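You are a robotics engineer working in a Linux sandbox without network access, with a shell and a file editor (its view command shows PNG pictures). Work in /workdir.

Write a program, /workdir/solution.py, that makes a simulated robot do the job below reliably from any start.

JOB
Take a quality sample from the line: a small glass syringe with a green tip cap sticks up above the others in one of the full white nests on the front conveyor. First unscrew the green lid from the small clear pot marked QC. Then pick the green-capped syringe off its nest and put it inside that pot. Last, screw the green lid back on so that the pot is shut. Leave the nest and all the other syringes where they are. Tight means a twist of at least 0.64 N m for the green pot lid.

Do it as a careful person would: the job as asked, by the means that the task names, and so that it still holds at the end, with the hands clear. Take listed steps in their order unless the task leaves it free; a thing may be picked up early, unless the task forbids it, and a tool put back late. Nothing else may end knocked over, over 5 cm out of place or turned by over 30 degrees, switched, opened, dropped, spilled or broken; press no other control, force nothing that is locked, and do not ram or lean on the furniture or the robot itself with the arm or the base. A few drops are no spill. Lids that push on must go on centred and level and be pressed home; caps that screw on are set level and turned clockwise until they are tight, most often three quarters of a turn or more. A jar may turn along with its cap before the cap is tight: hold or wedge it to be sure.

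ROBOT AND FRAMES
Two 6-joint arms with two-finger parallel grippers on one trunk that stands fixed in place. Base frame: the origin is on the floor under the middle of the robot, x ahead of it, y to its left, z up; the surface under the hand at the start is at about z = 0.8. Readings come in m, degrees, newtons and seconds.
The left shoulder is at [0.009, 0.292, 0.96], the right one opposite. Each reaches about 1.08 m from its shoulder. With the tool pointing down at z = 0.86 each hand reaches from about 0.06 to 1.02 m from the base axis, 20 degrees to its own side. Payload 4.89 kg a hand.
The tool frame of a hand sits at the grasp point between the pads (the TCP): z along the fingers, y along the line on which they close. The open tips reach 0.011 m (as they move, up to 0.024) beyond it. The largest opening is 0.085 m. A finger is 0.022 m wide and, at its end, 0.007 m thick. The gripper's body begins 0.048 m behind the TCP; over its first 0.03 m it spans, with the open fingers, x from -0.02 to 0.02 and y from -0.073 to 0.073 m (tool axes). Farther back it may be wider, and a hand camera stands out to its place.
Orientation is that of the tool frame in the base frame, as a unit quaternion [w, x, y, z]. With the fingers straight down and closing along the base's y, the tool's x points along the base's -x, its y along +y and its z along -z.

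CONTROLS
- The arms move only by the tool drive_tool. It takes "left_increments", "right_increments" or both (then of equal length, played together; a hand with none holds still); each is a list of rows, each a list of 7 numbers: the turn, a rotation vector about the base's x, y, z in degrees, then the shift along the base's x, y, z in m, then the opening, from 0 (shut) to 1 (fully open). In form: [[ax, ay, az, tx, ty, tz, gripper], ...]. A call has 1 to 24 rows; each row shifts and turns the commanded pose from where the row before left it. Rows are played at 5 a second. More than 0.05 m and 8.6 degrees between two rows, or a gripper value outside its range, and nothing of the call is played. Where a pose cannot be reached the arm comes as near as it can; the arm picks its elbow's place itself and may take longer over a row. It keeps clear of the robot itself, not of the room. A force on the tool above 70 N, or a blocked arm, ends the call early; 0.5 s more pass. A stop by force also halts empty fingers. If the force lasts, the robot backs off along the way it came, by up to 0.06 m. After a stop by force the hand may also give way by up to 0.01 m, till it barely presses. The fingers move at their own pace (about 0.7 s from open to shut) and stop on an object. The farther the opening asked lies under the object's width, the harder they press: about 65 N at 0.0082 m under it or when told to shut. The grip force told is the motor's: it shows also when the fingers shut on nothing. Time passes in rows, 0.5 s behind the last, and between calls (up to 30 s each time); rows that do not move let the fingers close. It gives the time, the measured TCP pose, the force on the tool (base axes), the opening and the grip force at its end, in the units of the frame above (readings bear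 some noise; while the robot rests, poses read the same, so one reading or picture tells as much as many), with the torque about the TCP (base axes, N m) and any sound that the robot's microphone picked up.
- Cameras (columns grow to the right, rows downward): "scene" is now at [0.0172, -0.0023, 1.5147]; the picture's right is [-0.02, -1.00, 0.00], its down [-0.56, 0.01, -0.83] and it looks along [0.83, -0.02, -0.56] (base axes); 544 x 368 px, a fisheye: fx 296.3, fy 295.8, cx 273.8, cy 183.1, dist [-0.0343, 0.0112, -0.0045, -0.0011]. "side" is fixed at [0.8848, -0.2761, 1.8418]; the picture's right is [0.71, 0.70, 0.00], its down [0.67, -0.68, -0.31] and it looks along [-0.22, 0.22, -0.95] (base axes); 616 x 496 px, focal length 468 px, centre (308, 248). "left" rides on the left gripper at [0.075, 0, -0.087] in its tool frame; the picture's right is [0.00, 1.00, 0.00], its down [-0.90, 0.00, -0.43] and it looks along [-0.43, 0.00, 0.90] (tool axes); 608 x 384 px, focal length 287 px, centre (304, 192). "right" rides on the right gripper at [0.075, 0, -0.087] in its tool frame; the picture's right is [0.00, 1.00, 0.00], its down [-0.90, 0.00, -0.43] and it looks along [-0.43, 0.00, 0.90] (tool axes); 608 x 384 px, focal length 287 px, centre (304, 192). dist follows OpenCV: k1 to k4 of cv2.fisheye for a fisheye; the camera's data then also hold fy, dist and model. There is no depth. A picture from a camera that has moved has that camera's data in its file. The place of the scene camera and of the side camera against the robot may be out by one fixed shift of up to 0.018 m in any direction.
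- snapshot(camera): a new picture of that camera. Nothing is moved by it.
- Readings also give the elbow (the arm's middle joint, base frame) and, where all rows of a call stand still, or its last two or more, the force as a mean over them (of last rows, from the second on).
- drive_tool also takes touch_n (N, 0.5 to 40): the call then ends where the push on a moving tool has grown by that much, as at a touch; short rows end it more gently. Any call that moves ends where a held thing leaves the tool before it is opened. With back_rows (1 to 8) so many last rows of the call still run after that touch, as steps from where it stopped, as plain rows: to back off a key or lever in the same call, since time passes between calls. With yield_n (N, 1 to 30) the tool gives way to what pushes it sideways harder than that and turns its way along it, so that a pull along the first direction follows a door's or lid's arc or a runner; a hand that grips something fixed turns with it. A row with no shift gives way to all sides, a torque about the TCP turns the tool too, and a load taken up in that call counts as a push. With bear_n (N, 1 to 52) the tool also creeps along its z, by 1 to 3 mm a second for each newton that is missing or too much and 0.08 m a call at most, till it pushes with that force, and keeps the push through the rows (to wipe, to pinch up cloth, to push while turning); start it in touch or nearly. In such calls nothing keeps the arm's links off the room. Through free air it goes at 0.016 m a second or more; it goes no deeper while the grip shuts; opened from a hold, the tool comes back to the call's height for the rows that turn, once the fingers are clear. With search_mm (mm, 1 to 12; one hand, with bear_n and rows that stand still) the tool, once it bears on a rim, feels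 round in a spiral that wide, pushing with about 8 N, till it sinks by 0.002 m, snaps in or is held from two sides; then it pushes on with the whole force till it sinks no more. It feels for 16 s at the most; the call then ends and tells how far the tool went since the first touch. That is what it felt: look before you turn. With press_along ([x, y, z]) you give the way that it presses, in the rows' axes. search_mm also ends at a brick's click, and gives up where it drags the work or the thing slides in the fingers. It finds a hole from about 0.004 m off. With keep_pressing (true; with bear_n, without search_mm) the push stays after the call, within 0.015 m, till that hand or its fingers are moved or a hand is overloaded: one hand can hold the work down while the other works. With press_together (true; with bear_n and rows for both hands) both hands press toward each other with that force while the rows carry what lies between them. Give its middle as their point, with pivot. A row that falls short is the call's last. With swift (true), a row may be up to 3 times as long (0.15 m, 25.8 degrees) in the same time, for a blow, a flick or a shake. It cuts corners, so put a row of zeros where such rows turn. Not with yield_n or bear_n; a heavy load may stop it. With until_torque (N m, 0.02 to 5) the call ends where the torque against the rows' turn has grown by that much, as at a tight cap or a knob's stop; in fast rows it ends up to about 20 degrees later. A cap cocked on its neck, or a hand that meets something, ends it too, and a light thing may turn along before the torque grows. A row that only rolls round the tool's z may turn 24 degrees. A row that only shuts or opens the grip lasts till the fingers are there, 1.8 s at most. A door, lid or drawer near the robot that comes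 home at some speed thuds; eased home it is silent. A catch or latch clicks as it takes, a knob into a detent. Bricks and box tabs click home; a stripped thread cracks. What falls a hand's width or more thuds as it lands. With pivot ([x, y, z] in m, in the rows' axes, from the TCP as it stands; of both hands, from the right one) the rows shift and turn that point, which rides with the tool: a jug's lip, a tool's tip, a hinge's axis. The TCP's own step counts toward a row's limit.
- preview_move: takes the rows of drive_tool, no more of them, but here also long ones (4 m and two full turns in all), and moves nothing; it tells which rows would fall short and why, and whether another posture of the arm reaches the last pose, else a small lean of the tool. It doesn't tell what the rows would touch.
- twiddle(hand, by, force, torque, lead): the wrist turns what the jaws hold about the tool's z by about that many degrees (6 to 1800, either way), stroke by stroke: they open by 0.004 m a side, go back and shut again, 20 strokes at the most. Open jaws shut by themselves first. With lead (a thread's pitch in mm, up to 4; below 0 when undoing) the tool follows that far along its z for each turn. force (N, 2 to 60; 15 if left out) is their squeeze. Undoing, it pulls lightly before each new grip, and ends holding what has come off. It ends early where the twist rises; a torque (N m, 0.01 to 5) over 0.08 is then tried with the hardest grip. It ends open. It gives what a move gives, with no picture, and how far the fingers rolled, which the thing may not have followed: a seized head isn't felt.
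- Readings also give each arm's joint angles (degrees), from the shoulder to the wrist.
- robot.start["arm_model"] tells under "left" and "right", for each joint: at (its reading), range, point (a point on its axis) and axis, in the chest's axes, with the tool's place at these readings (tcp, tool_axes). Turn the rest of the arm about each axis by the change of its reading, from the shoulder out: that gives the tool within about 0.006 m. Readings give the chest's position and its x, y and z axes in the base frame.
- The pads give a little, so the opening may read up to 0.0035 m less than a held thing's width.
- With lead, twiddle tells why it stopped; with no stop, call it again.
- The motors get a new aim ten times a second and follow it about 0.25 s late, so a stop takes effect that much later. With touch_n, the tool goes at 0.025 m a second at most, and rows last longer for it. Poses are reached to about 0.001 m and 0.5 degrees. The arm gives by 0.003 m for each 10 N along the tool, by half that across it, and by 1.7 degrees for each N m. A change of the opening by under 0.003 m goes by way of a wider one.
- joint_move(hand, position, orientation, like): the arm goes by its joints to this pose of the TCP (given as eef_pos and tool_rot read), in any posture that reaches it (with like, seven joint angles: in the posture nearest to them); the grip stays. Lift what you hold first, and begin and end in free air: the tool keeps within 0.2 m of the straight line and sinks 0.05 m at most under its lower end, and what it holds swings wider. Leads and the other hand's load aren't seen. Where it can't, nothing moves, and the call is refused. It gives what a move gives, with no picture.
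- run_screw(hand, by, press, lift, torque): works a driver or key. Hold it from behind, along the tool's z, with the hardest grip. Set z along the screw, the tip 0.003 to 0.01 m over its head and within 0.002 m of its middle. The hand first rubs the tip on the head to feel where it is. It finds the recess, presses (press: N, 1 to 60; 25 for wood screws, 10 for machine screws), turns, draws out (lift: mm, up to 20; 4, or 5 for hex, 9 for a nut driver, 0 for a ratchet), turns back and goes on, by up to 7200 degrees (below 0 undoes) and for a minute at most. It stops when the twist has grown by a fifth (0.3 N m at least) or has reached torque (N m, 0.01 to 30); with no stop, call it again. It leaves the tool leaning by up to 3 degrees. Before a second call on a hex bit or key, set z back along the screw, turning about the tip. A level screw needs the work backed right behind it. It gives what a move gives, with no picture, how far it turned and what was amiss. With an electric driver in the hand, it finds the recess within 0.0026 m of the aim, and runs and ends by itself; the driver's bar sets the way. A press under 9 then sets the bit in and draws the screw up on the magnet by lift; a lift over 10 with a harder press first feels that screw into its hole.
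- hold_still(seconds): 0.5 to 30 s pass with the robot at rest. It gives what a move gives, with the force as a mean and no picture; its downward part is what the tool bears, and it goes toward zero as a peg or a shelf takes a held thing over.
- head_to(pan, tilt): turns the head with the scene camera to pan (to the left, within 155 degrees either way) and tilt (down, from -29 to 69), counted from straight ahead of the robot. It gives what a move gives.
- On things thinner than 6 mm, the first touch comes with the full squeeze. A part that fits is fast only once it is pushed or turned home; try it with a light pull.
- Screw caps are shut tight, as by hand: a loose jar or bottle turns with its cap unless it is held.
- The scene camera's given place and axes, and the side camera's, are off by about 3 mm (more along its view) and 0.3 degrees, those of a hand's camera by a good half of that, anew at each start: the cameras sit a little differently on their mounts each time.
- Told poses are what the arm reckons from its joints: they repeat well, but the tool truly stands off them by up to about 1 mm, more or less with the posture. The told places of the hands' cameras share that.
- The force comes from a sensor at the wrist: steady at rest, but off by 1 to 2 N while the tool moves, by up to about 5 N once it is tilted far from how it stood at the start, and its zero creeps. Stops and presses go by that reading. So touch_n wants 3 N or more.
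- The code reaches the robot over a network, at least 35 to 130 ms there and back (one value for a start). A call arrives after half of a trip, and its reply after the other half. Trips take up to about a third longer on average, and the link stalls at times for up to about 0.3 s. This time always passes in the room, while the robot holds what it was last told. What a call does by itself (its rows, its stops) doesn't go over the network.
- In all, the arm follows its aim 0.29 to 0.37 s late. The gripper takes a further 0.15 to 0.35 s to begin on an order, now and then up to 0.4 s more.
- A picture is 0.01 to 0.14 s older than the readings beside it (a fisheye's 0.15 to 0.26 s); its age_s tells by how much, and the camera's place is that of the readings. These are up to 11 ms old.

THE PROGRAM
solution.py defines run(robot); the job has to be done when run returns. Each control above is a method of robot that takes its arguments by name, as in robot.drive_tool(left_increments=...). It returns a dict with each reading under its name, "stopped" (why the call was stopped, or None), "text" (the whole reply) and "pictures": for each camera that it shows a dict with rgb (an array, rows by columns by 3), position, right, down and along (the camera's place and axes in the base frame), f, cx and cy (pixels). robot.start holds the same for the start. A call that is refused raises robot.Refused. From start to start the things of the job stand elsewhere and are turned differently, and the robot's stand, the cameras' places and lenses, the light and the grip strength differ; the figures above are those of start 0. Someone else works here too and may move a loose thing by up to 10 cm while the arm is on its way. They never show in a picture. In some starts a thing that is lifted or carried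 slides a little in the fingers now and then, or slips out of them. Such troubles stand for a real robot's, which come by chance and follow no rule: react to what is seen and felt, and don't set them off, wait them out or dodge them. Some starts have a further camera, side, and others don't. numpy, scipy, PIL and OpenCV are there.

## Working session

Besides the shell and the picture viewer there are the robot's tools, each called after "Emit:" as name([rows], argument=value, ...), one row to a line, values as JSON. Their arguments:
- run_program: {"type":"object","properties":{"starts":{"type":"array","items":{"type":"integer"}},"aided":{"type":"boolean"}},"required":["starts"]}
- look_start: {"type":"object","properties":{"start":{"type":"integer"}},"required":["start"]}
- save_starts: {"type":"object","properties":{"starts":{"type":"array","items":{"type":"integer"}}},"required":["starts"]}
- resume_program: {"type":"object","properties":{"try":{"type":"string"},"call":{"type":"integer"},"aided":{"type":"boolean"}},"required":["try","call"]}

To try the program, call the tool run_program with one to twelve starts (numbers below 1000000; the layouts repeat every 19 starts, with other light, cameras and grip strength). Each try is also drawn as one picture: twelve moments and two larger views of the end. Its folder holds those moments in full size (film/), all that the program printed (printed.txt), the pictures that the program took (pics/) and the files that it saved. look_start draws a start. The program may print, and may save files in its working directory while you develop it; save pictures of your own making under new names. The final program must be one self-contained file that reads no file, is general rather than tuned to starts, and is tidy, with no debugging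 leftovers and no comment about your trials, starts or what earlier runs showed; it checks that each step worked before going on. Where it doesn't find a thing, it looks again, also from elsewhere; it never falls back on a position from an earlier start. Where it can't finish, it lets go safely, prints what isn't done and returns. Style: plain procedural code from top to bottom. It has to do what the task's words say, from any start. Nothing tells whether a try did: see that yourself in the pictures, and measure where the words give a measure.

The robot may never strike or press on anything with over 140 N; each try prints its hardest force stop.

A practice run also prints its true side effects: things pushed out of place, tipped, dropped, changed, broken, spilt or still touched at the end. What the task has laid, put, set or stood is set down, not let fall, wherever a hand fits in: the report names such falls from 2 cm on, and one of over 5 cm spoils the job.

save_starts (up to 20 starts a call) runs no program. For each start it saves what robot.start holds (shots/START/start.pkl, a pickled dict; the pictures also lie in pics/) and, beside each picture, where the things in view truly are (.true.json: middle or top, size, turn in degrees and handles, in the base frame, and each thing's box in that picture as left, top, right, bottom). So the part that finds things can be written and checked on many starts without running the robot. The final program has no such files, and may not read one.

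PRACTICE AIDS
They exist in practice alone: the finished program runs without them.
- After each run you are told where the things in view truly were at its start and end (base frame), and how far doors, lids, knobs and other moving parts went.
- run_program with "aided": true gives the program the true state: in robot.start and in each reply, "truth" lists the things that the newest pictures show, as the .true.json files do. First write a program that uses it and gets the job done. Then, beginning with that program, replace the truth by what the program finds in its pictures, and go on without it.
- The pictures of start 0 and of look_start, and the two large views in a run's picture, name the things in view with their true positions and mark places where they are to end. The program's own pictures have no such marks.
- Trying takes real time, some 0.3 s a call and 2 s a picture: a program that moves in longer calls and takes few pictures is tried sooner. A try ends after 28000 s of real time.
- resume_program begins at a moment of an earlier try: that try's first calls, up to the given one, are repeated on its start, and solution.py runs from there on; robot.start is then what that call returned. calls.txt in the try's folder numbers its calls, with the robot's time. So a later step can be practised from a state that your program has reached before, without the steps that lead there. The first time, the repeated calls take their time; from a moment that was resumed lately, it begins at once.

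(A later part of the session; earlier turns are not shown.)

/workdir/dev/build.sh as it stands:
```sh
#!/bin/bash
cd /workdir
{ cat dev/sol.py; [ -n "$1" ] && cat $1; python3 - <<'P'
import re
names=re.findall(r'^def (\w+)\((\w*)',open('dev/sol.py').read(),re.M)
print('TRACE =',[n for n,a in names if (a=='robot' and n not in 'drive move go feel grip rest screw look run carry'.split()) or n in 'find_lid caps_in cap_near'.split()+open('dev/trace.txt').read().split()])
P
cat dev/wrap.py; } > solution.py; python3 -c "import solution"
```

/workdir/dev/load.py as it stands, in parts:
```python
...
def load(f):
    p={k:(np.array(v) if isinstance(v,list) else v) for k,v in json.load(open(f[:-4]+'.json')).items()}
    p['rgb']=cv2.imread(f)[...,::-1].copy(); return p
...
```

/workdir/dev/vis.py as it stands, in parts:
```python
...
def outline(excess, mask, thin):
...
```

```bash
cd /workdir && cp dev/sol.py dev/sol_v1.py && cat > dev/sol.py <<'E'
"""Take a quality sample: open the QC pot, put the green-capped syringe in, screw the pot shut.

The left hand holds the pot on the bench from the side. The right hand works from above.
Lengths are in metres and angles in degrees, in the base frame.
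"""
import cv2
import numpy as np
from scipy.optimize import least_squares
from scipy.spatial.transform import Rotation

UP = np.array([0.0, 0.0, 1.0])
BENCH = 0.8
BENCH_MIDDLE = np.array([0.55, 0.0, BENCH])
ASIDE = np.array([0.55, -0.33, 1.14])   # where the right hand is out of the way
HIGH = 1.1                              # a height at which the right hand passes over everything
CLEARANCE = 0.03                        # kept under a carried thing

LID_RADIUS = 0.025
LID_HEIGHT = 0.0152
RIM_HEIGHT = 0.083                      # of the open pot
SHUT_HEIGHT = 0.0865                    # of the pot with its lid screwed home
THREAD = 0.0035                         # a loose lid sits this much higher
PITCH = 0.0038
MOUTH_RADIUS = 0.019
TIGHT = 0.64                            # N m

CAP_RADIUS = 0.0046
CAP_LENGTH = 0.021
CAP_TO_FLANGE = 0.052

FULL_OPENING = 0.085
LID_OPENING = 0.066
FINGERTIPS = 0.0243                     # beyond the TCP, with the fingers nearly shut
CAMERA = np.array([0.075, 0.0, -0.087])
LID_GRIP = 0.008                        # the TCP is this far over the top of a held lid
STROKE = 90                             # the turn for which the left hand leaves room
HOLD_LEAN = -70

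now = {}                                # the latest readings, and what each hand was last told


# Readings and geometry

def note(reply):
    now.update(reply)
    return reply


def tcp(hand):
    return np.array(now[hand + "_eef_pos"], float)


def attitude(hand):
    return Rotation.from_quat(np.roll(now[hand + "_tool_rot"], -1))


def width(hand):
    return now[hand + "_gripper_width"]


def has_pot():
    return now["left_opening"] == 0 and 0.054 < width("left") < 0.064


def has_lid():
    return now["right_opening"] == 0 and 0.045 < width("right") < 0.054


def has_syringe():
    return now["right_opening"] == 0 and 0.005 < width("right") < 0.02


def tool(yaw, lean=0.0):
    """Fingers down, turned by yaw about the vertical, then swung by lean toward that heading."""
    return Rotation.from_euler("ZY", [yaw, 180 - lean], degrees=True)


def note_angles(hand, about):
    """Keep the hand's yaw, counted within half a turn of about, and its lean."""
    x, y, z = attitude(hand).as_matrix().T
    yaw, lean = np.degrees([np.arctan2(-y[0], y[1]), np.arctan2(-x[2], -z[2])])
    now[hand + "_angles"] = np.array([about + (yaw - about + 180) % 360 - 180, lean])


def heading(yaw):
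    return np.array([np.cos(np.radians(yaw)), np.sin(np.radians(yaw)), 0.0])


def shoulder(hand):
    return np.array(now["arm_model"][hand]["point"][0])


def bearing(origin, place):
    return np.degrees(np.arctan2(place[1] - origin[1], place[0] - origin[0]))


def at(place, z):
    return np.array([place[0], place[1], z])


def apart(a, b):
    return np.hypot(a[0] - b[0], a[1] - b[1])


def circle(centre, radius):
    return centre + radius * np.array([heading(yaw) for yaw in range(0, 360, 5)])


# Moving

def drive(robot, hand, steps, **options):
    """Play steps of turn and shift with the opening last asked for. Gives why they stopped, if they did."""
    rows = [[*map(float, step), float(now[hand + "_opening"] / FULL_OPENING)] for step in steps]
    for i in range(0, len(rows), 24):
        reply = note(robot.drive_tool(**{hand + "_increments": rows[i:i + 24]}, **options))
        note_angles(hand, now[hand + "_angles"][0])
        if reply["stopped"]:
            return reply["stopped"]
    return None


def move(robot, hand, place, yaw=None, lean=None, step=0.035, **options):
    """Move in a straight line toward a pose."""
    old = now[hand + "_angles"]
    new = np.array([old[0] if yaw is None else yaw, old[1] if lean is None else lean], float)
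    shift = place - tcp(hand)
    count = int(max(np.linalg.norm(shift) / step, np.linalg.norm(new - old) / 7)) + 1
    turns = [attitude(hand)] + [tool(*(old + (new - old) * (i + 1) / count)) for i in range(count)]
    steps = [[*(b * a.inv()).as_rotvec(degrees=True), *shift / count] for a, b in zip(turns, turns[1:])]
    return drive(robot, hand, steps, **options)


def go(robot, hand, place, yaw=None, lean=None, step=0.035):
    """Move to a pose that has to be reached. A move cut short by the loss of a load is taken up again."""
    for _ in range(3):
        held = width(hand)
        stop = move(robot, hand, place, yaw, lean, step)
        if np.linalg.norm(tcp(hand) - place) < 0.003:
            return
        if stop and width(hand) > held - 0.004:
            break
    raise RuntimeError(f"the {hand} hand did not get to {np.round(place, 3)}: {stop or 'out of reach'}")


def feel(robot, place, step=0.001):
    """Move the right hand slowly toward a place. Tells whether something stopped it."""
    return bool(move(robot, "right", place, step=step, touch_n=4))


def go_over(robot, place, yaw, lean=0):
    """Take the right hand up first and then across to a pose in free air."""
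    if tcp("right")[2] < place[2] - 0.05:
        go(robot, "right", at(tcp("right"), place[2]))
    go(robot, "right", place, yaw, lean)


def grip(robot, hand, opening):
    now[hand + "_opening"] = min(opening, FULL_OPENING)
    drive(robot, hand, np.zeros((3, 6)))


def rest(robot):
    note(robot.hold_still(seconds=0.6))


def screw(robot, angle, step, **options):
    """Turn the right hand about the vertical, following the thread."""
    count = int(np.ceil(abs(angle) / step))
    return drive(robot, "right", [[0, 0, angle / count, 0, 0, PITCH * angle / count / 360]] * count, **options)


# Cameras

def look(robot, camera):
    pic = dict(note(robot.snapshot(camera=camera))["pictures"][camera])
    if camera == "right":
        pic["position"] = pic["position"] + attitude("right").apply(now["camera_shift"])
    return pic


def survey(robot, place):
    """A picture of the bench round a place, from the right hand high over it."""
    go_over(robot, at(place, HIGH) + [0, -0.03, 0], 90)
    return look(robot, "right")


def project(pic, points):
    d = np.asarray(points, float) - pic["position"]
    x, y, z = d @ pic["right"], d @ pic["down"], d @ pic["along"]
    if pic.get("model") == "fisheye":
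        r = np.maximum(np.hypot(x, y), 1e-9)
        angle = np.arctan2(r, z)
        scale = angle * np.polyval([*pic["dist"][::-1], 1], angle ** 2) / r
    else:
        scale = 1 / np.maximum(z, 1e-3)
    return np.stack([pic["cx"] + pic["f"] * x * scale, pic["cy"] + pic.get("fy", pic["f"]) * y * scale], -1) - 0.5


def ray(pic, pixel):
    x = (pixel[0] + 0.5 - pic["cx"]) / pic["f"]
    y = (pixel[1] + 0.5 - pic["cy"]) / pic.get("fy", pic["f"])
    z = 1.0
    if pic.get("model") == "fisheye":
        angle = r = max(np.hypot(x, y), 1e-9)
        for _ in range(8):
            angle = r / np.polyval([*pic["dist"][::-1], 1], angle ** 2)
        z = r / np.tan(angle)
    d = x * pic["right"] + y * pic["down"] + z * pic["along"]
    return d / np.linalg.norm(d)


def at_height(pic, pixel, z):
    d = ray(pic, pixel)
    return pic["position"] + d * (z - pic["position"][2]) / min(d[2], -1e-3)


def pixel_size(pic, place):
    return np.linalg.norm(place - pic["position"]) / pic["f"]


# Finding things in pictures

def greenness(pic):
    """How far green exceeds red and blue once the colour cast is taken out, and where it clearly does."""
    rgb = pic["rgb"].astype(np.float32)
    grey = rgb[::4, ::4].reshape(-1, 3)
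    grey = grey[(grey.min(1) > 50) & (grey.max(1) < 245) & (grey.min(1) > 0.7 * grey.max(1))]
    if len(grey) > 100:
        rgb /= np.median(grey / grey.mean(1, keepdims=True), axis=0)
    red, green, blue = cv2.split(cv2.GaussianBlur(rgb, (0, 0), 0.8))
    excess = green - np.maximum(red, blue)
    return excess, ((excess > 0.11 * (green + 25)) & (excess > 9)).astype(np.uint8)


def green_blobs(pic):
    excess, mask = greenness(pic)
    count, labels, stats, middles = cv2.connectedComponentsWithStats(mask)
    return [{"pic": pic, "excess": excess, "mask": (labels == i).astype(np.uint8), "middle": middles[i],
             "area": stats[i, 4]} for i in range(1, count) if stats[i, 4] >= 12]


def lid_outline(blob, place):
    """The edge of a blob that has the size of a lid at that place, less the pot's thin green rings."""
    size = pixel_size(blob["pic"], place)
    if not 0.4 < blob["area"] * size ** 2 / (np.pi * LID_RADIUS ** 2) < 4:
        return None
    x, y, w, h = cv2.boundingRect(blob["mask"])
    x0, y0 = max(x - 5, 0), max(y - 5, 0)
    excess, mask = (blob[name][y0:y + h + 5, x0:x + w + 5] for name in ("excess", "mask"))
    level = excess / np.maximum(cv2.dilate(excess, np.ones((5, 5))), 8) * cv2.dilate(mask, np.ones((3, 3)))
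    fine = (cv2.resize(level, None, fx=3, fy=3) > 0.45).astype(np.uint8)
    thin = int(3 * 0.007 / size) | 1
    fine = cv2.morphologyEx(fine, cv2.MORPH_CLOSE, np.ones((5, 5)))
    fine = cv2.morphologyEx(fine, cv2.MORPH_OPEN, cv2.getStructuringElement(cv2.MORPH_ELLIPSE, (thin, thin)))
    found = cv2.findContours(fine, cv2.RETR_EXTERNAL, cv2.CHAIN_APPROX_NONE)[0]
    return (max(found, key=cv2.contourArea)[:, 0] - 1) / 3 + [x0, y0] if found else None


def extents(pixels):
    """How far a set of pixels reaches in each direction."""
    return (pixels @ circle(0, 1)[::2, :2].T).max(0)


def ring_extents(pic, centre):
    return extents(project(pic, circle(centre, LID_RADIUS)))


def fit_lid(blob, z):
    """The middle of the top of a level lid, near the height z, that has this blob's outline."""
    pic = blob["pic"]
    guess = at(at_height(pic, blob["middle"], z - LID_HEIGHT / 2), z)
    edge = lid_outline(blob, guess)
    if edge is None:
        return None
    seen = extents(edge)
    upper = ring_extents(pic, guess) >= ring_extents(pic, guess - LID_HEIGHT * UP)
    top = least_squares(lambda top: np.r_[(seen - ring_extents(pic, top))[upper], (top[2] - z) / 0.01],
                        guess, loss="soft_l1", f_scale=0.7, x_scale=1e-3).x
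    whole = np.maximum(ring_extents(pic, top), ring_extents(pic, top - LID_HEIGHT * UP))
    off = np.abs(seen - whole) * pixel_size(pic, top)
    return top if off[upper].mean() < 0.001 and off.max() < 0.008 and abs(top[2] - z) < 0.025 else None


def find_lid(pic, near, within):
    """The top of the green lid, if it shows at about the height of near and within that distance of it."""
    tops = [fit_lid(blob, near[2]) for blob in green_blobs(pic)]
    tops = [top for top in tops if top is not None and apart(top, near) < within]
    return min(tops, key=lambda top: apart(top, near), default=None)


def lid_in_hand(pic):
    """The top of the lid in the right hand, from its near and far edge: the pads mirror its sides."""
    grasp = tcp("right") - LID_GRIP * UP
    ways = attitude("right").apply([[1, 0, 0], [0, 0, 1]])

    def misfit(slide, edge):
        ring = circle(grasp + slide @ ways, LID_RADIUS)
        rows = project(pic, np.r_[ring, ring - LID_HEIGHT * UP])[:, 1]
        return rows.min() - edge[:, 1].min(), rows.max() - edge[:, 1].max()

    for blob in green_blobs(pic):
        edge = lid_outline(blob, grasp)
        if edge is not None:
            slide = least_squares(misfit, [0.0, 0.0], x_scale=1e-3, args=(edge,)).x
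            if np.linalg.norm(slide) < 0.02:
                return grasp + slide @ ways
    return None


def cap_sized(blob, place):
    return 0.2 < blob["area"] * pixel_size(blob["pic"], place) ** 2 / (2 * CAP_RADIUS * CAP_LENGTH) < 2.6


def find_caps(one, two):
    """The places where two pictures agree on something green of the size of a tip cap."""
    found = []
    others = green_blobs(two)
    for a in green_blobs(one):
        for b in others:
            u, v = ray(one, a["middle"]), ray(two, b["middle"])
            s, t = np.linalg.lstsq(np.c_[u, -v], two["position"] - one["position"], rcond=None)[0]
            p, q = one["position"] + s * u, two["position"] + t * v
            if min(s, t) > 0.05 and np.linalg.norm(p - q) < 0.005 and cap_sized(a, p) and cap_sized(b, q):
                found.append((p + q) / 2)
    return found


def cap_near(pic, place, within):
    """Where one picture shows a tip cap that is expected at a place."""
    found = []
    for blob in green_blobs(pic):
        seen = pic["position"] + ray(pic, blob["middle"]) * np.linalg.norm(place - pic["position"])
        if cap_sized(blob, seen) and np.linalg.norm(seen - place) < within:
            found.append(seen)
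    return min(found, key=lambda seen: np.linalg.norm(seen - place), default=None)


def room_round(pic, centre):
    """Places on the bench round a centre, and how far each is from the nearest thing or edge."""
    dx, dy = np.meshgrid(np.arange(-0.2, 0.2, 0.002), np.arange(-0.18, 0.18, 0.002))
    places = centre + np.stack([dx, dy, 0 * dx], -1)
    plan = cv2.remap(cv2.GaussianBlur(pic["rgb"].astype(np.float32), (0, 0), 1.5),
                     project(pic, places).astype(np.float32), None, cv2.INTER_LINEAR)
    edges = (cv2.morphologyEx(plan, cv2.MORPH_GRADIENT, np.ones((3, 3))) / (plan + 30)).max(2) > 0.09
    room = 0.002 * cv2.distanceTransform((~edges & (plan.min(2) > 50)).astype(np.uint8), cv2.DIST_L2, 5)
    return places.reshape(-1, 3), room.ravel()


# Looking round

def search_lid(robot, z):
    """Look for the green lid at about the height z: with the head, then from the right hand."""
    go_over(robot, ASIDE, 0)
    for pan, tilt in ((0, 48), (20, 55), (-20, 55), (0, 35)):
        note(robot.head_to(pan=pan, tilt=tilt))
        top = find_lid(look(robot, "scene"), at(BENCH_MIDDLE, z), 0.42)
        if top is not None:
            return at(top, z)
    for shift in ((0, -0.2, 0), (0.12, -0.03, 0), (-0.08, -0.08, 0)):
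        top = find_lid(survey(robot, BENCH_MIDDLE + shift), at(BENCH_MIDDLE, z), 0.42)
        if top is not None:
            go_over(robot, ASIDE, 0)
            return at(top, z)
    raise RuntimeError("the green lid is not to be seen")


def search_cap(robot):
    """Look for the green tip cap over the conveyor, from one place after another."""
    pics = []
    for place, yaw in (((0.76, -0.2, 1.12), 20), ((0.76, -0.04, 1.12), 10), ((0.72, 0.1, 1.14), 10),
                       ((0.82, -0.28, 1.14), 30)):
        go_over(robot, np.array(place), yaw, 20)
        pics.append(look(robot, "right"))
        for earlier in pics[:-1]:
            for cap in find_caps(earlier, pics[-1]):
                if cap[2] > BENCH + 0.1 and 0.7 < cap[0] < 1.2 and abs(cap[1]) < 0.45:
                    return cap
    raise RuntimeError("the green-capped syringe is not to be seen")


def free_spot(robot, pot):
    """A bare place on the bench to the right of the pot."""
    wanted = at(pot["top"] + [0.01, -0.17, 0], pot["bench"])
    places, room = room_round(survey(robot, wanted), wanted)
    dx, dy, _ = (places - wanted).T
    best = np.argmax(np.minimum(room, 0.08) - 0.2 * np.hypot(dx, dy) - (dx < -0.01) - (dx > 0.1) - (dy > 0.06))
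    if room[best] < 0.035:
        raise RuntimeError("there is no free place on the bench")
    return places[best]


def green_in_mouth(robot, pot, height=0.22):
    """Look straight down into the pot. Gives the share of its mouth that is green."""
    rim = at(pot["top"], pot["bench"] + RIM_HEIGHT)
    go_over(robot, rim + height * UP - tool(pot["yaw"], -10).apply(CAMERA), pot["yaw"], -10)
    pic = look(robot, "right")
    green = greenness(pic)[1]
    mouth = cv2.fillConvexPoly(np.zeros_like(green), np.int32(project(pic, circle(rim, MOUTH_RADIUS)).round()), 1)
    return green[mouth > 0].mean()


# Opening the pot

def hold_pot(robot):
    """Close in on the pot with the left hand, looking again after each stretch, and grip it."""
    top = search_lid(robot, BENCH + SHUT_HEIGHT)
    for attempt in range(5):
        yaw = bearing(shoulder("left"), top) + 165
        back = heading(yaw)
        if attempt == 0:
            note(robot.joint_move(hand="left", position=(top + 0.17 * back + 0.13 * UP).tolist(),
                                  orientation=np.roll(tool(yaw, HOLD_LEAN).as_quat(), 1).tolist(),
                                  like=[15, 0, 0, 125, 20, -55, -10]))
            note_angles("left", yaw)
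        else:
            go(robot, "left", top + 0.17 * back + 0.07 * UP, yaw)
        for gap, height in ((0.15, 0.04), (0.10, -0.04), (0.06, -0.048), (0.007, -0.048)):
            go(robot, "left", top + gap * back + height * UP, step=0.02)
            old, top = top, find_lid(look(robot, "left"), top, 0.2)
            if top is None or apart(top, old) > max(0.006, gap / 4):
                break
        else:
            grip(robot, "left", 0)
            top = find_lid(look(robot, "left"), top, 0.02)
            if top is not None and has_pot():
                return {"top": top, "shut": top, "yaw": yaw, "bench": top[2] - SHUT_HEIGHT}
            grip(robot, "left", FULL_OPENING)
        go(robot, "left", tcp("left") + max(0.06 - gap, 0) * back)
        go(robot, "left", at(tcp("left"), old[2] + 0.07))
        if top is None:
            go(robot, "left", old + 0.2 * back + 0.1 * UP)
            top = search_lid(robot, old[2])
    raise RuntimeError("the left hand could not take hold of the pot")


def grip_lid_on_pot(robot, pot, yaw, rise=0.0):
    go(robot, "right", pot["top"] + (LID_GRIP + rise) * UP, yaw)
    grip(robot, "right", 0)
    if not has_lid() or not has_pot():
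        raise RuntimeError("the hands do not have hold of both the pot and its lid")


def gauge_pot(robot, pot):
    """Feel the lid's top and sides with the right hand, and correct that hand's camera by them."""
    for height in (0.04, 0.07, 0.11):
        go_over(robot, pot["top"] + 0.16 * UP, pot["yaw"])
        go(robot, "right", pot["top"] + height * UP)
        seen = find_lid(look(robot, "right"), pot["top"], 0.015)
        if seen is not None:
            break
    else:
        raise RuntimeError("the right hand's camera does not see the lid on the pot")
    grip(robot, "right", 0.015)
    if not feel(robot, seen + 0.012 * UP):
        raise RuntimeError("the lid is not felt where it is seen")
    pot["top"] = at(seen, tcp("right")[2] - FINGERTIPS)
    pot["bench"] = pot["top"][2] - SHUT_HEIGHT
    go(robot, "right", pot["top"] + 0.03 * UP)
    grip(robot, "right", LID_OPENING)
    for yaw in (pot["yaw"] + STROKE / 2, pot["yaw"] - STROKE / 2):
        go(robot, "right", pot["top"] + LID_GRIP * UP, yaw)
        rest(robot)
        free, across = np.array(now["right_force"]), heading(yaw + 90)
        grip_lid_on_pot(robot, pot, yaw)
        for _ in range(5):
            rest(robot)
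            push = (now["right_force"] - free) @ across
            if abs(push) < 0.8:
                break
            drive(robot, "right", [[0, 0, 0, *np.clip(push * 0.0003, -0.003, 0.003) * across]])
        pot["top"] = pot["top"] + ((tcp("right") - pot["top"]) @ across) * across
        grip(robot, "right", LID_OPENING)
    now["camera_shift"] = tool(pot["yaw"]).inv().apply(pot["top"] - seen)


def unscrew(robot, pot):
    """Turn the lid stroke by stroke until it comes away at a light pull."""
    for stroke in range(9):
        grip_lid_on_pot(robot, pot, pot["yaw"] - STROKE / 2, min(stroke * PITCH * STROKE / 360, THREAD))
        screw(robot, STROKE, 4 if stroke == 0 else 7.5)
        if stroke >= 2:
            held_fast = feel(robot, tcp("right") + 0.02 * UP)
            if not held_fast or not has_lid():
                return
        grip(robot, "right", LID_OPENING)
    raise RuntimeError("the lid does not come off")


def lift_clear(robot, pot):
    """Raise the right hand until a lid in it would pass over the pots."""
    go(robot, "right", at(tcp("right"), max(tcp("right")[2], pot["top"][2] + CLEARANCE + LID_HEIGHT + LID_GRIP)),
       step=0.02)


def set_down(robot, pot):
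    """Set what the right hand holds on the free spot; if that is taken by now, on another."""
    for _ in range(3):
        lift_clear(robot, pot)
        go(robot, "right", at(pot["spot"], tcp("right")[2]), 90, step=0.025)
        if not has_lid() and not has_syringe():
            return
        low = at(pot["spot"], pot["bench"] + (LID_HEIGHT + LID_GRIP if has_lid() else 0.075))
        if not feel(robot, low + 0.012 * UP, step=0.005):
            feel(robot, at(low, pot["bench"] + 0.01))
            grip(robot, "right", width("right") + 0.015)
            return
        pot["spot"] = free_spot(robot, pot)
    raise RuntimeError("there is no free place on the bench")


def put_lid_aside(robot, pot):
    """Lay the lid on the bench and see that the pot is open; a lid that still covers it is taken off."""
    for _ in range(3):
        if has_lid():
            set_down(robot, pot)
        if green_in_mouth(robot, pot) < 0.4:
            return
        now["right_opening"] = FULL_OPENING
        go(robot, "right", pot["top"] + 0.12 * UP, pot["yaw"] - STROKE / 2, 0)
        if feel(robot, pot["top"] + (LID_GRIP + THREAD) * UP, step=0.005):
            raise RuntimeError("the lid lies askew on the pot")
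        unscrew(robot, pot)
    raise RuntimeError("the lid stays on the pot")


# The syringe

def pick_syringe(robot):
    """Take the syringe by its flange and lift it. Gives the place of its cap in the tool frame."""
    for _ in range(4):
        now["right_opening"] = FULL_OPENING
        cap = search_cap(robot)
        yaw, lean = bearing(shoulder("right"), cap) - 5, 30
        along, across = tool(yaw, lean).apply([[0, 0, 1], [0, 1, 0]])
        pics = []
        for side in (-1, 1):
            go(robot, "right", cap + CAP_TO_FLANGE * UP - 0.07 * along + 0.05 * side * across, yaw, lean)
            pics.append(look(robot, "right"))
        cap = next((near for near in find_caps(*pics) if np.linalg.norm(near - cap) < 0.02), None)
        if cap is None:
            continue
        flange = cap + CAP_TO_FLANGE * UP
        now["right_opening"] = 0.04
        for gap in (0.05, 0.012):
            go(robot, "right", flange - gap * along, step=0.015)
            if cap_near(look(robot, "right"), cap, 0.004) is None:
                break
        else:
            grip(robot, "right", 0)
            if has_syringe():
                in_hand = attitude("right").inv().apply(cap - tcp("right"))
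                go(robot, "right", tcp("right") + CLEARANCE * UP, step=0.01)
                return in_hand
            grip(robot, "right", 0.04)
        go(robot, "right", flange - 0.09 * along)
    raise RuntimeError("the syringe could not be picked up")


def lower_into_pot(robot, pot, in_hand):
    """Lower the syringe, cap first, through the mouth until the fingers touch the rim, and let it go."""
    rim = at(pot["top"], pot["bench"] + RIM_HEIGHT)
    lean = np.degrees(np.arctan2(in_hand[0], in_hand[2])) - 10
    to_cap, to_tips = tool(pot["yaw"], lean).apply([in_hand, [0, 0, 0.02]])
    over = at(rim - to_cap, tcp("right")[2])
    for _ in range(3):
        go(robot, "right", over, pot["yaw"], lean, step=0.025)
        if not has_syringe():
            return
        cap = cap_near(look(robot, "right"), tcp("right") + to_cap, 0.03)
        if cap is None:
            over = over + 0.02 * UP
            continue
        at_mouth = tcp("right") + rim - cap
        go(robot, "right", at_mouth + 0.03 * UP, step=0.015)
        if not feel(robot, at_mouth, step=0.003) and not feel(robot, rim - to_tips + 0.012 * UP, step=0.003):
            feel(robot, rim - to_tips - 0.006 * UP)
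            drive(robot, "right", [[0, 0, 0, 0, 0, 0.001]])
            grip(robot, "right", width("right") + 0.007)
            return
        go(robot, "right", at(tcp("right"), over[2]))
    raise RuntimeError("the syringe does not go through the pot's mouth")


def put_syringe_in(robot, pot):
    for _ in range(3):
        lower_into_pot(robot, pot, pick_syringe(robot))
        if any(green_in_mouth(robot, pot, height) > 0.015 for height in (0.22, 0.2)):
            return
    raise RuntimeError("the syringe is not seen in the pot")


# Shutting the pot

def roomiest_yaw(pic, top):
    """The yaw at which the fingers have most room on both sides of a lid on the bench."""
    places, room = room_round(pic, top - LID_HEIGHT * UP)

    def merit(yaw):
        fingers = [top + 0.065 * heading(yaw + side) for side in (-90, 90)]
        least = min(room[np.linalg.norm(places - finger, axis=1).argmin()] for finger in fingers)
        return min(least, 0.027) - 2e-5 * abs(yaw - 90)

    return max(range(0, 180, 15), key=merit)


def pick_lid(robot, pot):
    """Find the lid on the bench, wherever it is by now, and grip it."""
    z = pot["bench"] + LID_HEIGHT
    top = at(pot["spot"], z)
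    for _ in range(6):
        now["right_opening"] = FULL_OPENING
        pic = survey(robot, top)
        seen = find_lid(pic, at(top, z), 0.3)
        if seen is None or apart(seen, top) > 0.04:
            top = search_lid(robot, z) if seen is None else seen
            continue
        go(robot, "right", seen + 0.2 * UP, roomiest_yaw(pic, seen))
        if feel(robot, seen + 0.04 * UP, step=0.007):
            continue
        seen = find_lid(look(robot, "right"), seen, 0.01)
        if seen is None:
            continue
        top = at(seen, max(seen[2], z))
        now["right_opening"] = LID_OPENING
        go(robot, "right", top + 0.03 * UP, step=0.003)
        if not feel(robot, top + LID_GRIP * UP, step=0.003):
            grip(robot, "right", 0)
            if has_lid():
                return
            grip(robot, "right", LID_OPENING)
    raise RuntimeError("the lid could not be picked up")


def seat_lid(robot, pot):
    """Set the lid on the neck and let go of it. Tells whether it sits there level."""
    seat = pot["top"] + THREAD * UP
    lift_clear(robot, pot)
    go(robot, "right", at(seat, tcp("right")[2]), pot["yaw"] + STROKE / 2, step=0.025)
    held = lid_in_hand(look(robot, "right")) if has_lid() else None
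    if held is None:
        return False
    seated = tcp("right") + seat - held
    go(robot, "right", seated + 0.018 * UP, step=0.008)
    feel(robot, seated - 0.005 * UP)
    if has_lid() and tcp("right")[2] > seated[2] + 0.004:
        drive(robot, "right", np.zeros((3, 6)), bear_n=8, search_mm=5)
    if not has_lid() or tcp("right")[2] > seated[2] + 0.004:
        return False
    grip(robot, "right", LID_OPENING)
    seen = find_lid(look(robot, "left"), pot["shut"] + THREAD * UP, 0.005)
    return seen is not None and seen[2] < pot["shut"][2] + THREAD + 0.002


def screw_tight(robot, pot):
    """Turn the lid clockwise until it is snug, then by small steps until the twist is well over tight."""
    for stroke in range(8):
        grip_lid_on_pot(robot, pot, pot["yaw"] + STROKE / 2, max(THREAD - stroke * PITCH * STROKE / 360, 0.001))
        free, twist = now["right_ft_torque"][2], 0.0
        if screw(robot, -STROKE, 4, until_torque=0.3):
            for _ in range(12):
                if twist > 1.5 * TIGHT or now["right_angles"][0] < pot["yaw"] - STROKE / 2:
                    break
                screw(robot, -2.5, 1.5)
                rest(robot)
                twist = max(twist, now["right_ft_torque"][2] - free)
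        grip(robot, "right", LID_OPENING)
        if twist > 1.2 * TIGHT:
            return twist
    raise RuntimeError("the lid does not get tight")


def shut_pot(robot, pot):
    """Put the lid on and screw it down until it is tight and as low as it was at first."""
    for _ in range(4):
        pick_lid(robot, pot)
        if seat_lid(robot, pot):
            twist = screw_tight(robot, pot)
            go(robot, "right", at(tcp("right"), HIGH))
            seen = find_lid(look(robot, "left"), pot["shut"], 0.008)
            if seen is not None and seen[2] < pot["shut"][2] + THREAD / 2:
                return twist
        put_lid_aside(robot, pot)
    raise RuntimeError("the lid does not go on straight")


# The job

def let_go(robot, pot):
    """Set down anything that is still carried, open both hands and take them clear."""
    if (has_lid() or has_syringe()) and "spot" in pot and not feel(robot, tcp("right") + 0.09 * UP, step=0.002):
        set_down(robot, pot)
    if now["right_opening"] == 0:
        grip(robot, "right", width("right") + 0.015)
    move(robot, "right", at(tcp("right"), HIGH))
    grip(robot, "left", FULL_OPENING)
    move(robot, "left", tcp("left") - attitude("left").apply([0, 0, 0.12]), step=0.02)


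def run(robot):
    now.clear()
    note(robot.start)
    now.update(left_opening=FULL_OPENING, right_opening=FULL_OPENING, camera_shift=np.zeros(3))
    note_angles("left", 0)
    note_angles("right", 0)
    pot = {}
    to_do = ["unscrewing the lid", "putting the syringe in the pot", "screwing the lid back on"]
    try:
        pot = hold_pot(robot)
        pot["spot"] = free_spot(robot, pot)
        gauge_pot(robot, pot)
        unscrew(robot, pot)
        put_lid_aside(robot, pot)
        to_do.pop(0)
        put_syringe_in(robot, pot)
        to_do.pop(0)
        twist = shut_pot(robot, pot)
        print(f"The syringe is in the QC pot and the lid is screwed on with {twist:.2f} N m.")
    except (RuntimeError, robot.Refused) as why:
        print(f"Not done: {', '.join(to_do)} ({why}).")
    try:
        let_go(robot, pot)
    except (RuntimeError, robot.Refused) as why:
        print(f"Not done: taking the hands clear ({why}).")
E
echo "lid_in_hand find_caps roomiest_yaw" > dev/trace.txt
sed -i "s/'drive move go feel grip rest screw look run carry'/'drive move go go_over feel grip rest screw look survey run lift_clear grip_lid_on_pot'/" dev/build.sh
dev/build.sh; python3 - <<'E'
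import pickle
s=pickle.load(open('/workdir/shots/0/start.pkl','rb')); print(s['arm_model']['right']['range'], s['arm_model']['right']['point'][0])
E
```

```text
[[-170.0, 170.0], [-95.0, 112.0], [0.0, 0.0], [2.0, 164.0], [-66.0, 273.0], [-170.0, 170.0], [-175.0, 175.0]] [0.06, -0.42, 0.0]
```

Emit:
run_program(starts=[26,27,28,29,7,23], aided=true)

```text
start 26: the program ran to its end; ended at 272 s after 150 calls; force stops 0; side effects: none; picture: runs/013_start26/film.png
truly, at the start (base frame, m): quality sample pot middle [0.54, 0.035, 0.841], turned -90.0 degrees; green capped syringe middle [0.876, -0.035, 0.948], turned -90.0 degrees; front right syringe nest middle [0.926, -0.035, 0.906], turned -90.0 degrees; green pot lid middle [0.54, 0.035, 0.879], turned -90.0 degrees; red pot lid middle [0.665, -0.095, 0.879], turned -90.0 degrees; reject pot middle [0.665, -0.095, 0.841], turned -90.0 degrees; steel tray middle [0.672, 0.105, 0.809], turned -88.0 degrees; syringe middle [0.833, 0.214, 0.884], turned -90.0 degrees; syringe middle [0.833, 0.249, 0.884], turned -90.0 degrees; syringe middle [0.843, 0.197, 0.884], turned -90.0 degrees; syringe middle [0.833, 0.283, 0.884], turned -90.0 degrees; syringe middle [0.843, 0.232, 0.884], turned -90.0 degrees; syringe middle [0.833, -0.095, 0.884], turned -90.0 degrees; syringe middle [0.843, 0.266, 0.884], turned -90.0 degrees; blue sample rack middle [0.675, 0.42, 0.817], turned -90.0 degrees; grey capped syringe middle [0.885, 0.229, 0.948], turned -90.0 degrees
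truly, at the end (base frame, m): quality sample pot middle [0.54, 0.035, 0.841], turned -97.0 degrees; green capped syringe middle [0.541, 0.036, 0.834], turned 33.0 degrees; front right syringe nest middle [0.926, -0.035, 0.906], turned -90.0 degrees; green pot lid middle [0.54, 0.035, 0.879], turned 7.0 degrees; steel tray middle [0.672, 0.105, 0.809], turned -88.0 degrees; red pot lid middle [0.665, -0.095, 0.879], turned -90.0 degrees; reject pot middle [0.665, -0.095, 0.841], turned -90.0 degrees; blue sample rack middle [0.675, 0.42, 0.817], turned -90.0 degrees; syringe middle [0.833, 0.042, 0.884], turned -90.0 degrees; syringe middle [0.833, 0.008, 0.884], turned -90.0 degrees; syringe middle [0.833, -0.026, 0.884], turned -90.0 degrees; syringe middle [0.843, 0.025, 0.884], turned -90.0 degrees; syringe middle [0.843, -0.009, 0.884], turned -90.0 degrees; syringe middle [0.833, 0.214, 0.884], turned -90.0 degrees; syringe middle [0.833, -0.061, 0.884], turned -90.0 degrees; syringe middle [0.843, -0.044, 0.884], turned -90.0 degrees
truly, parts that move: red emergency stop button slides from 0 (shut) to 7 (open) mm: 0 at the start, 0 to 0 on the way, 0 at the end; row lifter switch turns from -45 (shut) to 45 (open) degrees: 45 at the start, 45 to 45 on the way, 45 at the end; blue reset button slides from 0 (shut) to 4 (open) mm: -0 at the start, -0 to -0 on the way, -0 at the end; nest stops switch turns from -45 (shut) to 45 (open) degrees: -45 at the start, -45 to -45 on the way, -45 at the end
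The syringe is in the QC pot and the lid is screwed on with 1.01 N m.
EVENTS ['113:the right tool went since the first touch: [-0.0021, -0.0005, -0.008]', '113:stopped in row 3 (right hand): it sank and bears again, or is held from two sides; the commanded pose is now the measured one']

start 27: the program ran to its end; ended at 265 s after 151 calls; force stops 0; side effects: none; picture: runs/013_start27/film.png
truly, at the start (base frame, m): quality sample pot middle [0.54, 0.071, 0.841], turned -90.0 degrees; green capped syringe middle [0.876, -0.135, 0.948], turned -90.0 degrees; front right syringe nest middle [0.926, -0.135, 0.906], turned -90.0 degrees; green pot lid middle [0.54, 0.071, 0.879], turned -90.0 degrees; red pot lid middle [0.665, -0.059, 0.879], turned -90.0 degrees; blue sample rack middle [0.675, 0.32, 0.817], turned -90.0 degrees; syringe middle [0.833, 0.252, 0.884], turned -90.0 degrees; syringe middle [0.833, 0.217, 0.884], turned -90.0 degrees; steel tray middle [0.672, 0.141, 0.809], turned -88.0 degrees; syringe middle [0.833, 0.183, 0.884], turned -90.0 degrees; syringe middle [0.843, 0.235, 0.884], turned -90.0 degrees; syringe middle [0.843, 0.2, 0.884], turned -90.0 degrees; syringe middle [0.833, 0.149, 0.884], turned -90.0 degrees; reject pot middle [0.665, -0.059, 0.841], turned -90.0 degrees; grey capped syringe middle [0.885, 0.129, 0.948], turned -90.0 degrees; syringe middle [0.843, 0.166, 0.884], turned -90.0 degrees
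truly, at the end (base frame, m): quality sample pot middle [0.542, 0.069, 0.841], turned -94.0 degrees; green capped syringe middle [0.544, 0.069, 0.83], turned 52.0 degrees; front right syringe nest middle [0.926, -0.135, 0.906], turned -90.0 degrees; green pot lid middle [0.542, 0.069, 0.879], turned 10.0 degrees; steel tray middle [0.672, 0.141, 0.809], turned -88.0 degrees; blue sample rack middle [0.675, 0.32, 0.817], turned -90.0 degrees; red pot lid middle [0.665, -0.059, 0.879], turned -90.0 degrees; reject pot middle [0.665, -0.059, 0.841], turned -90.0 degrees; syringe middle [0.833, 0.114, 0.884], turned -90.0 degrees; syringe middle [0.833, 0.149, 0.884], turned -90.0 degrees; syringe middle [0.833, 0.183, 0.884], turned -90.0 degrees; syringe middle [0.843, 0.097, 0.884], turned -90.0 degrees; syringe middle [0.833, 0.217, 0.884], turned -90.0 degrees; syringe middle [0.843, 0.131, 0.884], turned -90.0 degrees; syringe middle [0.843, 0.166, 0.884], turned -90.0 degrees; syringe middle [0.833, 0.252, 0.884], turned -90.0 degrees
truly, parts that move: red emergency stop button slides from 0 (shut) to 7 (open) mm: 0 at the start, 0 to 0 on the way, 0 at the end; row lifter switch turns from -45 (shut) to 45 (open) degrees: 45 at the start, 45 to 45 on the way, 45 at the end
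The syringe is in the QC pot and the lid is screwed on with 1.01 N m.
EVENTS ['116:the right tool went since the first touch: [-0.0022, 0.0, -0.0081]', '116:stopped in row 3 (right hand): it sank and bears again, or is held from two sides; the commanded pose is now the measured one']

start 28: the program ran to its end; ended at 262 s after 145 calls; force stops 0; side effects: none; picture: runs/013_start28/film.png
truly, at the start (base frame, m): quality sample pot middle [0.59, 0.034, 0.841], turned -90.0 degrees; green capped syringe middle [0.926, -0.035, 0.948], turned -90.0 degrees; front right syringe nest middle [0.976, -0.035, 0.906], turned -90.0 degrees; green pot lid middle [0.59, 0.034, 0.879], turned -90.0 degrees; blue sample rack middle [0.725, 0.42, 0.817], turned -90.0 degrees; steel tray middle [0.722, 0.104, 0.809], turned -88.0 degrees; syringe middle [0.883, 0.283, 0.884], turned -90.0 degrees; syringe middle [0.883, 0.249, 0.884], turned -90.0 degrees; red pot lid middle [0.715, -0.096, 0.879], turned -90.0 degrees; syringe middle [0.883, 0.317, 0.884], turned -90.0 degrees; syringe middle [0.883, 0.214, 0.884], turned -90.0 degrees; syringe middle [0.893, 0.266, 0.884], turned -90.0 degrees; syringe middle [0.893, 0.3, 0.884], turned -90.0 degrees; syringe middle [0.883, 0.352, 0.884], turned -90.0 degrees; syringe middle [0.893, 0.231, 0.884], turned -90.0 degrees; syringe middle [0.893, 0.335, 0.884], turned -90.0 degrees
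truly, at the end (base frame, m): quality sample pot middle [0.591, 0.033, 0.841], turned -95.0 degrees; green capped syringe middle [0.593, 0.032, 0.83], turned 29.0 degrees; front right syringe nest middle [0.976, -0.035, 0.906], turned -90.0 degrees; green pot lid middle [0.591, 0.033, 0.879], turned 4.0 degrees; steel tray middle [0.722, 0.104, 0.809], turned -88.0 degrees; red pot lid middle [0.715, -0.096, 0.879], turned -90.0 degrees; reject pot middle [0.715, -0.096, 0.841], turned -90.0 degrees; syringe middle [0.883, 0.042, 0.884], turned -90.0 degrees; syringe middle [0.883, 0.008, 0.884], turned -90.0 degrees; blue sample rack middle [0.725, 0.42, 0.817], turned -90.0 degrees; syringe middle [0.883, -0.027, 0.884], turned -90.0 degrees; syringe middle [0.893, 0.025, 0.884], turned -90.0 degrees; syringe middle [0.893, -0.009, 0.884], turned -90.0 degrees; syringe middle [0.883, -0.061, 0.884], turned -90.0 degrees; syringe middle [0.903, 0.042, 0.884], turned -90.0 degrees; syringe middle [0.893, -0.044, 0.884], turned -90.0 degrees
truly, parts that move: red emergency stop button slides from 0 (shut) to 7 (open) mm: 0 at the start, 0 to 0 on the way, 0 at the end; row lifter switch turns from -45 (shut) to 45 (open) degrees: 45 at the start, 45 to 45 on the way, 45 at the end; blue reset button slides from 0 (shut) to 4 (open) mm: -0 at the start, -0 to -0 on the way, -0 at the end; nest stops switch turns from -45 (shut) to 45 (open) degrees: -45 at the start, -45 to -45 on the way, -45 at the end; white lamp test button slides from 0 (shut) to 4 (open) mm: -0 at the start, -0 to -0 on the way, -0 at the end
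The syringe is in the QC pot and the lid is screwed on with 1.04 N m.
EVENTS ['110:the right tool went since the first touch: [-0.0029, 0.0012, -0.0081]', '110:stopped in row 3 (right hand): it sank and bears again, or is held from two sides; the commanded pose is now the measured one']

start 29: the program ran to its end; ended at 264 s after 151 calls; force stops 0; side effects: none; picture: runs/013_start29/film.png
truly, at the start (base frame, m): quality sample pot middle [0.485, 0.0, 0.841], turned -90.0 degrees; green capped syringe middle [0.976, -0.135, 0.948], turned -90.0 degrees; front right syringe nest middle [1.026, -0.135, 0.906], turned -90.0 degrees; red pot lid middle [0.61, -0.13, 0.879], turned -90.0 degrees; green pot lid middle [0.485, 0.0, 0.879], turned -90.0 degrees; reject pot middle [0.61, -0.13, 0.841], turned -90.0 degrees; steel tray middle [0.617, 0.07, 0.809], turned -88.0 degrees; red emergency stop button middle [0.607, -0.595, 0.907], slid to 0.0 (shut 0.0, open 0.007); row lifter switch middle [0.512, -0.595, 0.888], turned to 45.0 degrees (shut -45.0, open 45.0); syringe middle [0.933, -0.195, 0.884], turned -90.0 degrees; syringe middle [0.943, -0.213, 0.884], turned -90.0 degrees; syringe middle [0.933, -0.161, 0.884], turned -90.0 degrees; syringe middle [0.943, -0.178, 0.884], turned -90.0 degrees; syringe middle [0.953, -0.195, 0.884], turned -90.0 degrees; syringe middle [0.963, -0.213, 0.884], turned -90.0 degrees; syringe middle [0.933, -0.127, 0.884], turned -90.0 degrees
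truly, at the end (base frame, m): quality sample pot middle [0.485, 0.0, 0.841], turned -91.0 degrees; green capped syringe middle [0.486, -0.001, 0.831], turned 36.0 degrees; front right syringe nest middle [1.026, -0.135, 0.906], turned -90.0 degrees; green pot lid middle [0.485, 0.0, 0.879], turned 52.0 degrees; steel tray middle [0.617, 0.07, 0.809], turned -88.0 degrees; red pot lid middle [0.61, -0.13, 0.879], turned -90.0 degrees; reject pot middle [0.61, -0.13, 0.841], turned -90.0 degrees; blue sample rack middle [0.775, 0.32, 0.817], turned -90.0 degrees
truly, parts that move: red emergency stop button slides from 0 (shut) to 7 (open) mm: 0 at the start, 0 to 0 on the way, 0 at the end; row lifter switch turns from -45 (shut) to 45 (open) degrees: 45 at the start, 45 to 45 on the way, 45 at the end; nest stops switch turns from -45 (shut) to 45 (open) degrees: -45 at the start, -45 to -45 on the way, -45 at the end; blue reset button slides from 0 (shut) to 4 (open) mm: -0 at the start, -0 to -0 on the way, -0 at the end; right cupboard door turns from 0 (shut) to 100 (open) degrees: 0 at the start, 0 to 0 on the way, 0 at the end
The syringe is in the QC pot and the lid is screwed on with 1.03 N m.
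EVENTS ['118:the right tool went since the first touch: [-0.0023, 0.0006, -0.0082]', '118:stopped in row 3 (right hand): it sank and bears again, or is held from two sides; the commanded pose is now the measured one']

start 7: the program ran to its end; ended at 180 s after 104 calls; force stops 0; side effects: none; picture: runs/013_start7/film.png
truly, at the start (base frame, m): quality sample pot middle [0.54, 0.035, 0.841], turned -90.0 degrees; green capped syringe middle [0.876, -0.035, 0.948], turned -90.0 degrees; front right syringe nest middle [0.926, -0.035, 0.906], turned -90.0 degrees; red pot lid middle [0.665, -0.095, 0.879], turned -90.0 degrees; green pot lid middle [0.54, 0.035, 0.879], turned -90.0 degrees; reject pot middle [0.665, -0.095, 0.841], turned -90.0 degrees; red emergency stop button middle [0.507, -0.495, 0.907], slid to 0.0 (shut 0.0, open 0.007); row lifter switch middle [0.412, -0.495, 0.888], turned to 45.0 degrees (shut -45.0, open 45.0); blue sample rack middle [0.675, 0.42, 0.817], turned -90.0 degrees; steel tray middle [0.672, 0.105, 0.809], turned -88.0 degrees; syringe middle [0.833, -0.095, 0.884], turned -90.0 degrees; syringe middle [0.843, -0.113, 0.884], turned -90.0 degrees; syringe middle [0.833, 0.249, 0.884], turned -90.0 degrees; syringe middle [0.833, 0.283, 0.884], turned -90.0 degrees; syringe middle [0.833, 0.214, 0.884], turned -90.0 degrees; syringe middle [0.833, 0.317, 0.884], turned -90.0 degrees
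truly, at the end (base frame, m): quality sample pot middle [0.541, 0.035, 0.841], turned -90.0 degrees; green capped syringe middle [0.541, 0.037, 0.835], turned 34.0 degrees; front right syringe nest middle [0.926, -0.035, 0.906], turned -90.0 degrees; steel tray middle [0.672, 0.105, 0.809], turned -88.0 degrees; syringe middle [0.843, -0.113, 0.884], turned -90.0 degrees; syringe middle [0.863, -0.113, 0.884], turned -90.0 degrees; syringe middle [0.882, -0.113, 0.884], turned -90.0 degrees; syringe middle [0.833, -0.095, 0.884], turned -90.0 degrees; syringe middle [0.902, -0.113, 0.884], turned -90.0 degrees; syringe middle [0.853, -0.095, 0.884], turned -90.0 degrees; green pot lid middle [0.55, -0.134, 0.807], turned 91.0 degrees; syringe middle [0.872, -0.095, 0.884], turned -90.0 degrees; syringe middle [0.921, -0.113, 0.884], turned -90.0 degrees; syringe middle [0.892, -0.095, 0.884], turned -90.0 degrees; syringe middle [0.843, -0.078, 0.884], turned -90.0 degrees; syringe middle [0.911, -0.095, 0.884], turned -90.0 degrees
truly, parts that move: red emergency stop button slides from 0 (shut) to 7 (open) mm: 0 at the start, 0 to 0 on the way, 0 at the end; row lifter switch turns from -45 (shut) to 45 (open) degrees: 45 at the start, 45 to 45 on the way, 45 at the end; blue reset button slides from 0 (shut) to 4 (open) mm: -0 at the start, -0 to -0 on the way, -0 at the end; nest stops switch turns from -45 (shut) to 45 (open) degrees: -45 at the start, -45 to -45 on the way, -45 at the end; white lamp test button slides from 0 (shut) to 4 (open) mm: -0 at the start, -0 to -0 on the way, -0 at the end
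Not done: putting the syringe in the pot, screwing the lid back on (the green-capped syringe is not to be seen).
EVENTS []

start 23: the program ran to its end; ended at 263 s after 143 calls; force stops 0; side effects: none; picture: runs/013_start23/film.png
truly, at the start (base frame, m): quality sample pot middle [0.54, -0.035, 0.841], turned -90.0 degrees; green capped syringe middle [0.876, -0.085, 0.948], turned -90.0 degrees; front right syringe nest middle [0.926, -0.085, 0.906], turned -90.0 degrees; red pot lid middle [0.665, -0.165, 0.879], turned -90.0 degrees; green pot lid middle [0.54, -0.035, 0.879], turned -90.0 degrees; reject pot middle [0.665, -0.165, 0.841], turned -90.0 degrees; red emergency stop button middle [0.507, -0.545, 0.907], slid to 0.0 (shut 0.0, open 0.007); row lifter switch middle [0.412, -0.545, 0.888], turned to 45.0 degrees (shut -45.0, open 45.0); syringe middle [0.833, -0.145, 0.884], turned -90.0 degrees; syringe middle [0.843, -0.163, 0.884], turned -90.0 degrees; syringe middle [0.833, 0.199, 0.884], turned -90.0 degrees; grey capped syringe middle [0.885, 0.179, 0.948], turned -90.0 degrees; syringe middle [0.833, 0.164, 0.884], turned -90.0 degrees; syringe middle [0.833, 0.233, 0.884], turned -90.0 degrees; syringe middle [0.843, -0.128, 0.884], turned -90.0 degrees; syringe middle [0.853, -0.145, 0.884], turned -90.0 degrees
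truly, at the end (base frame, m): quality sample pot middle [0.54, -0.035, 0.841], turned -91.0 degrees; green capped syringe middle [0.54, -0.037, 0.83], turned 29.0 degrees; front right syringe nest middle [0.926, -0.085, 0.906], turned -90.0 degrees; green pot lid middle [0.54, -0.035, 0.879], turned 7.0 degrees; steel tray middle [0.672, 0.035, 0.809], turned -88.0 degrees; red pot lid middle [0.665, -0.165, 0.879], turned -90.0 degrees; reject pot middle [0.665, -0.165, 0.841], turned -90.0 degrees; syringe middle [0.833, -0.042, 0.884], turned -90.0 degrees; syringe middle [0.833, -0.008, 0.884], turned -90.0 degrees; syringe middle [0.833, -0.077, 0.884], turned -90.0 degrees; blue sample rack middle [0.675, 0.37, 0.817], turned -90.0 degrees; syringe middle [0.833, 0.164, 0.884], turned -90.0 degrees; syringe middle [0.833, -0.111, 0.884], turned -90.0 degrees; syringe middle [0.843, -0.025, 0.884], turned -90.0 degrees; syringe middle [0.843, -0.059, 0.884], turned -90.0 degrees; syringe middle [0.843, 0.147, 0.884], turned -90.0 degrees
truly, parts that move: red emergency stop button slides from 0 (shut) to 7 (open) mm: 0 at the start, 0 to 0 on the way, 0 at the end; row lifter switch turns from -45 (shut) to 45 (open) degrees: 45 at the start, 45 to 45 on the way, 45 at the end; blue reset button slides from 0 (shut) to 4 (open) mm: -0 at the start, -0 to -0 on the way, -0 at the end; nest stops switch turns from -45 (shut) to 45 (open) degrees: -45 at the start, -45 to -45 on the way, -45 at the end
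The syringe is in the QC pot and the lid is screwed on with 1.02 N m.
EVENTS ['110:the right tool went since the first touch: [-0.0023, 0.0002, -0.0081]', '110:stopped in row 3 (right hand): it sank and bears again, or is held from two sides; the commanded pose is now the measured one']
```

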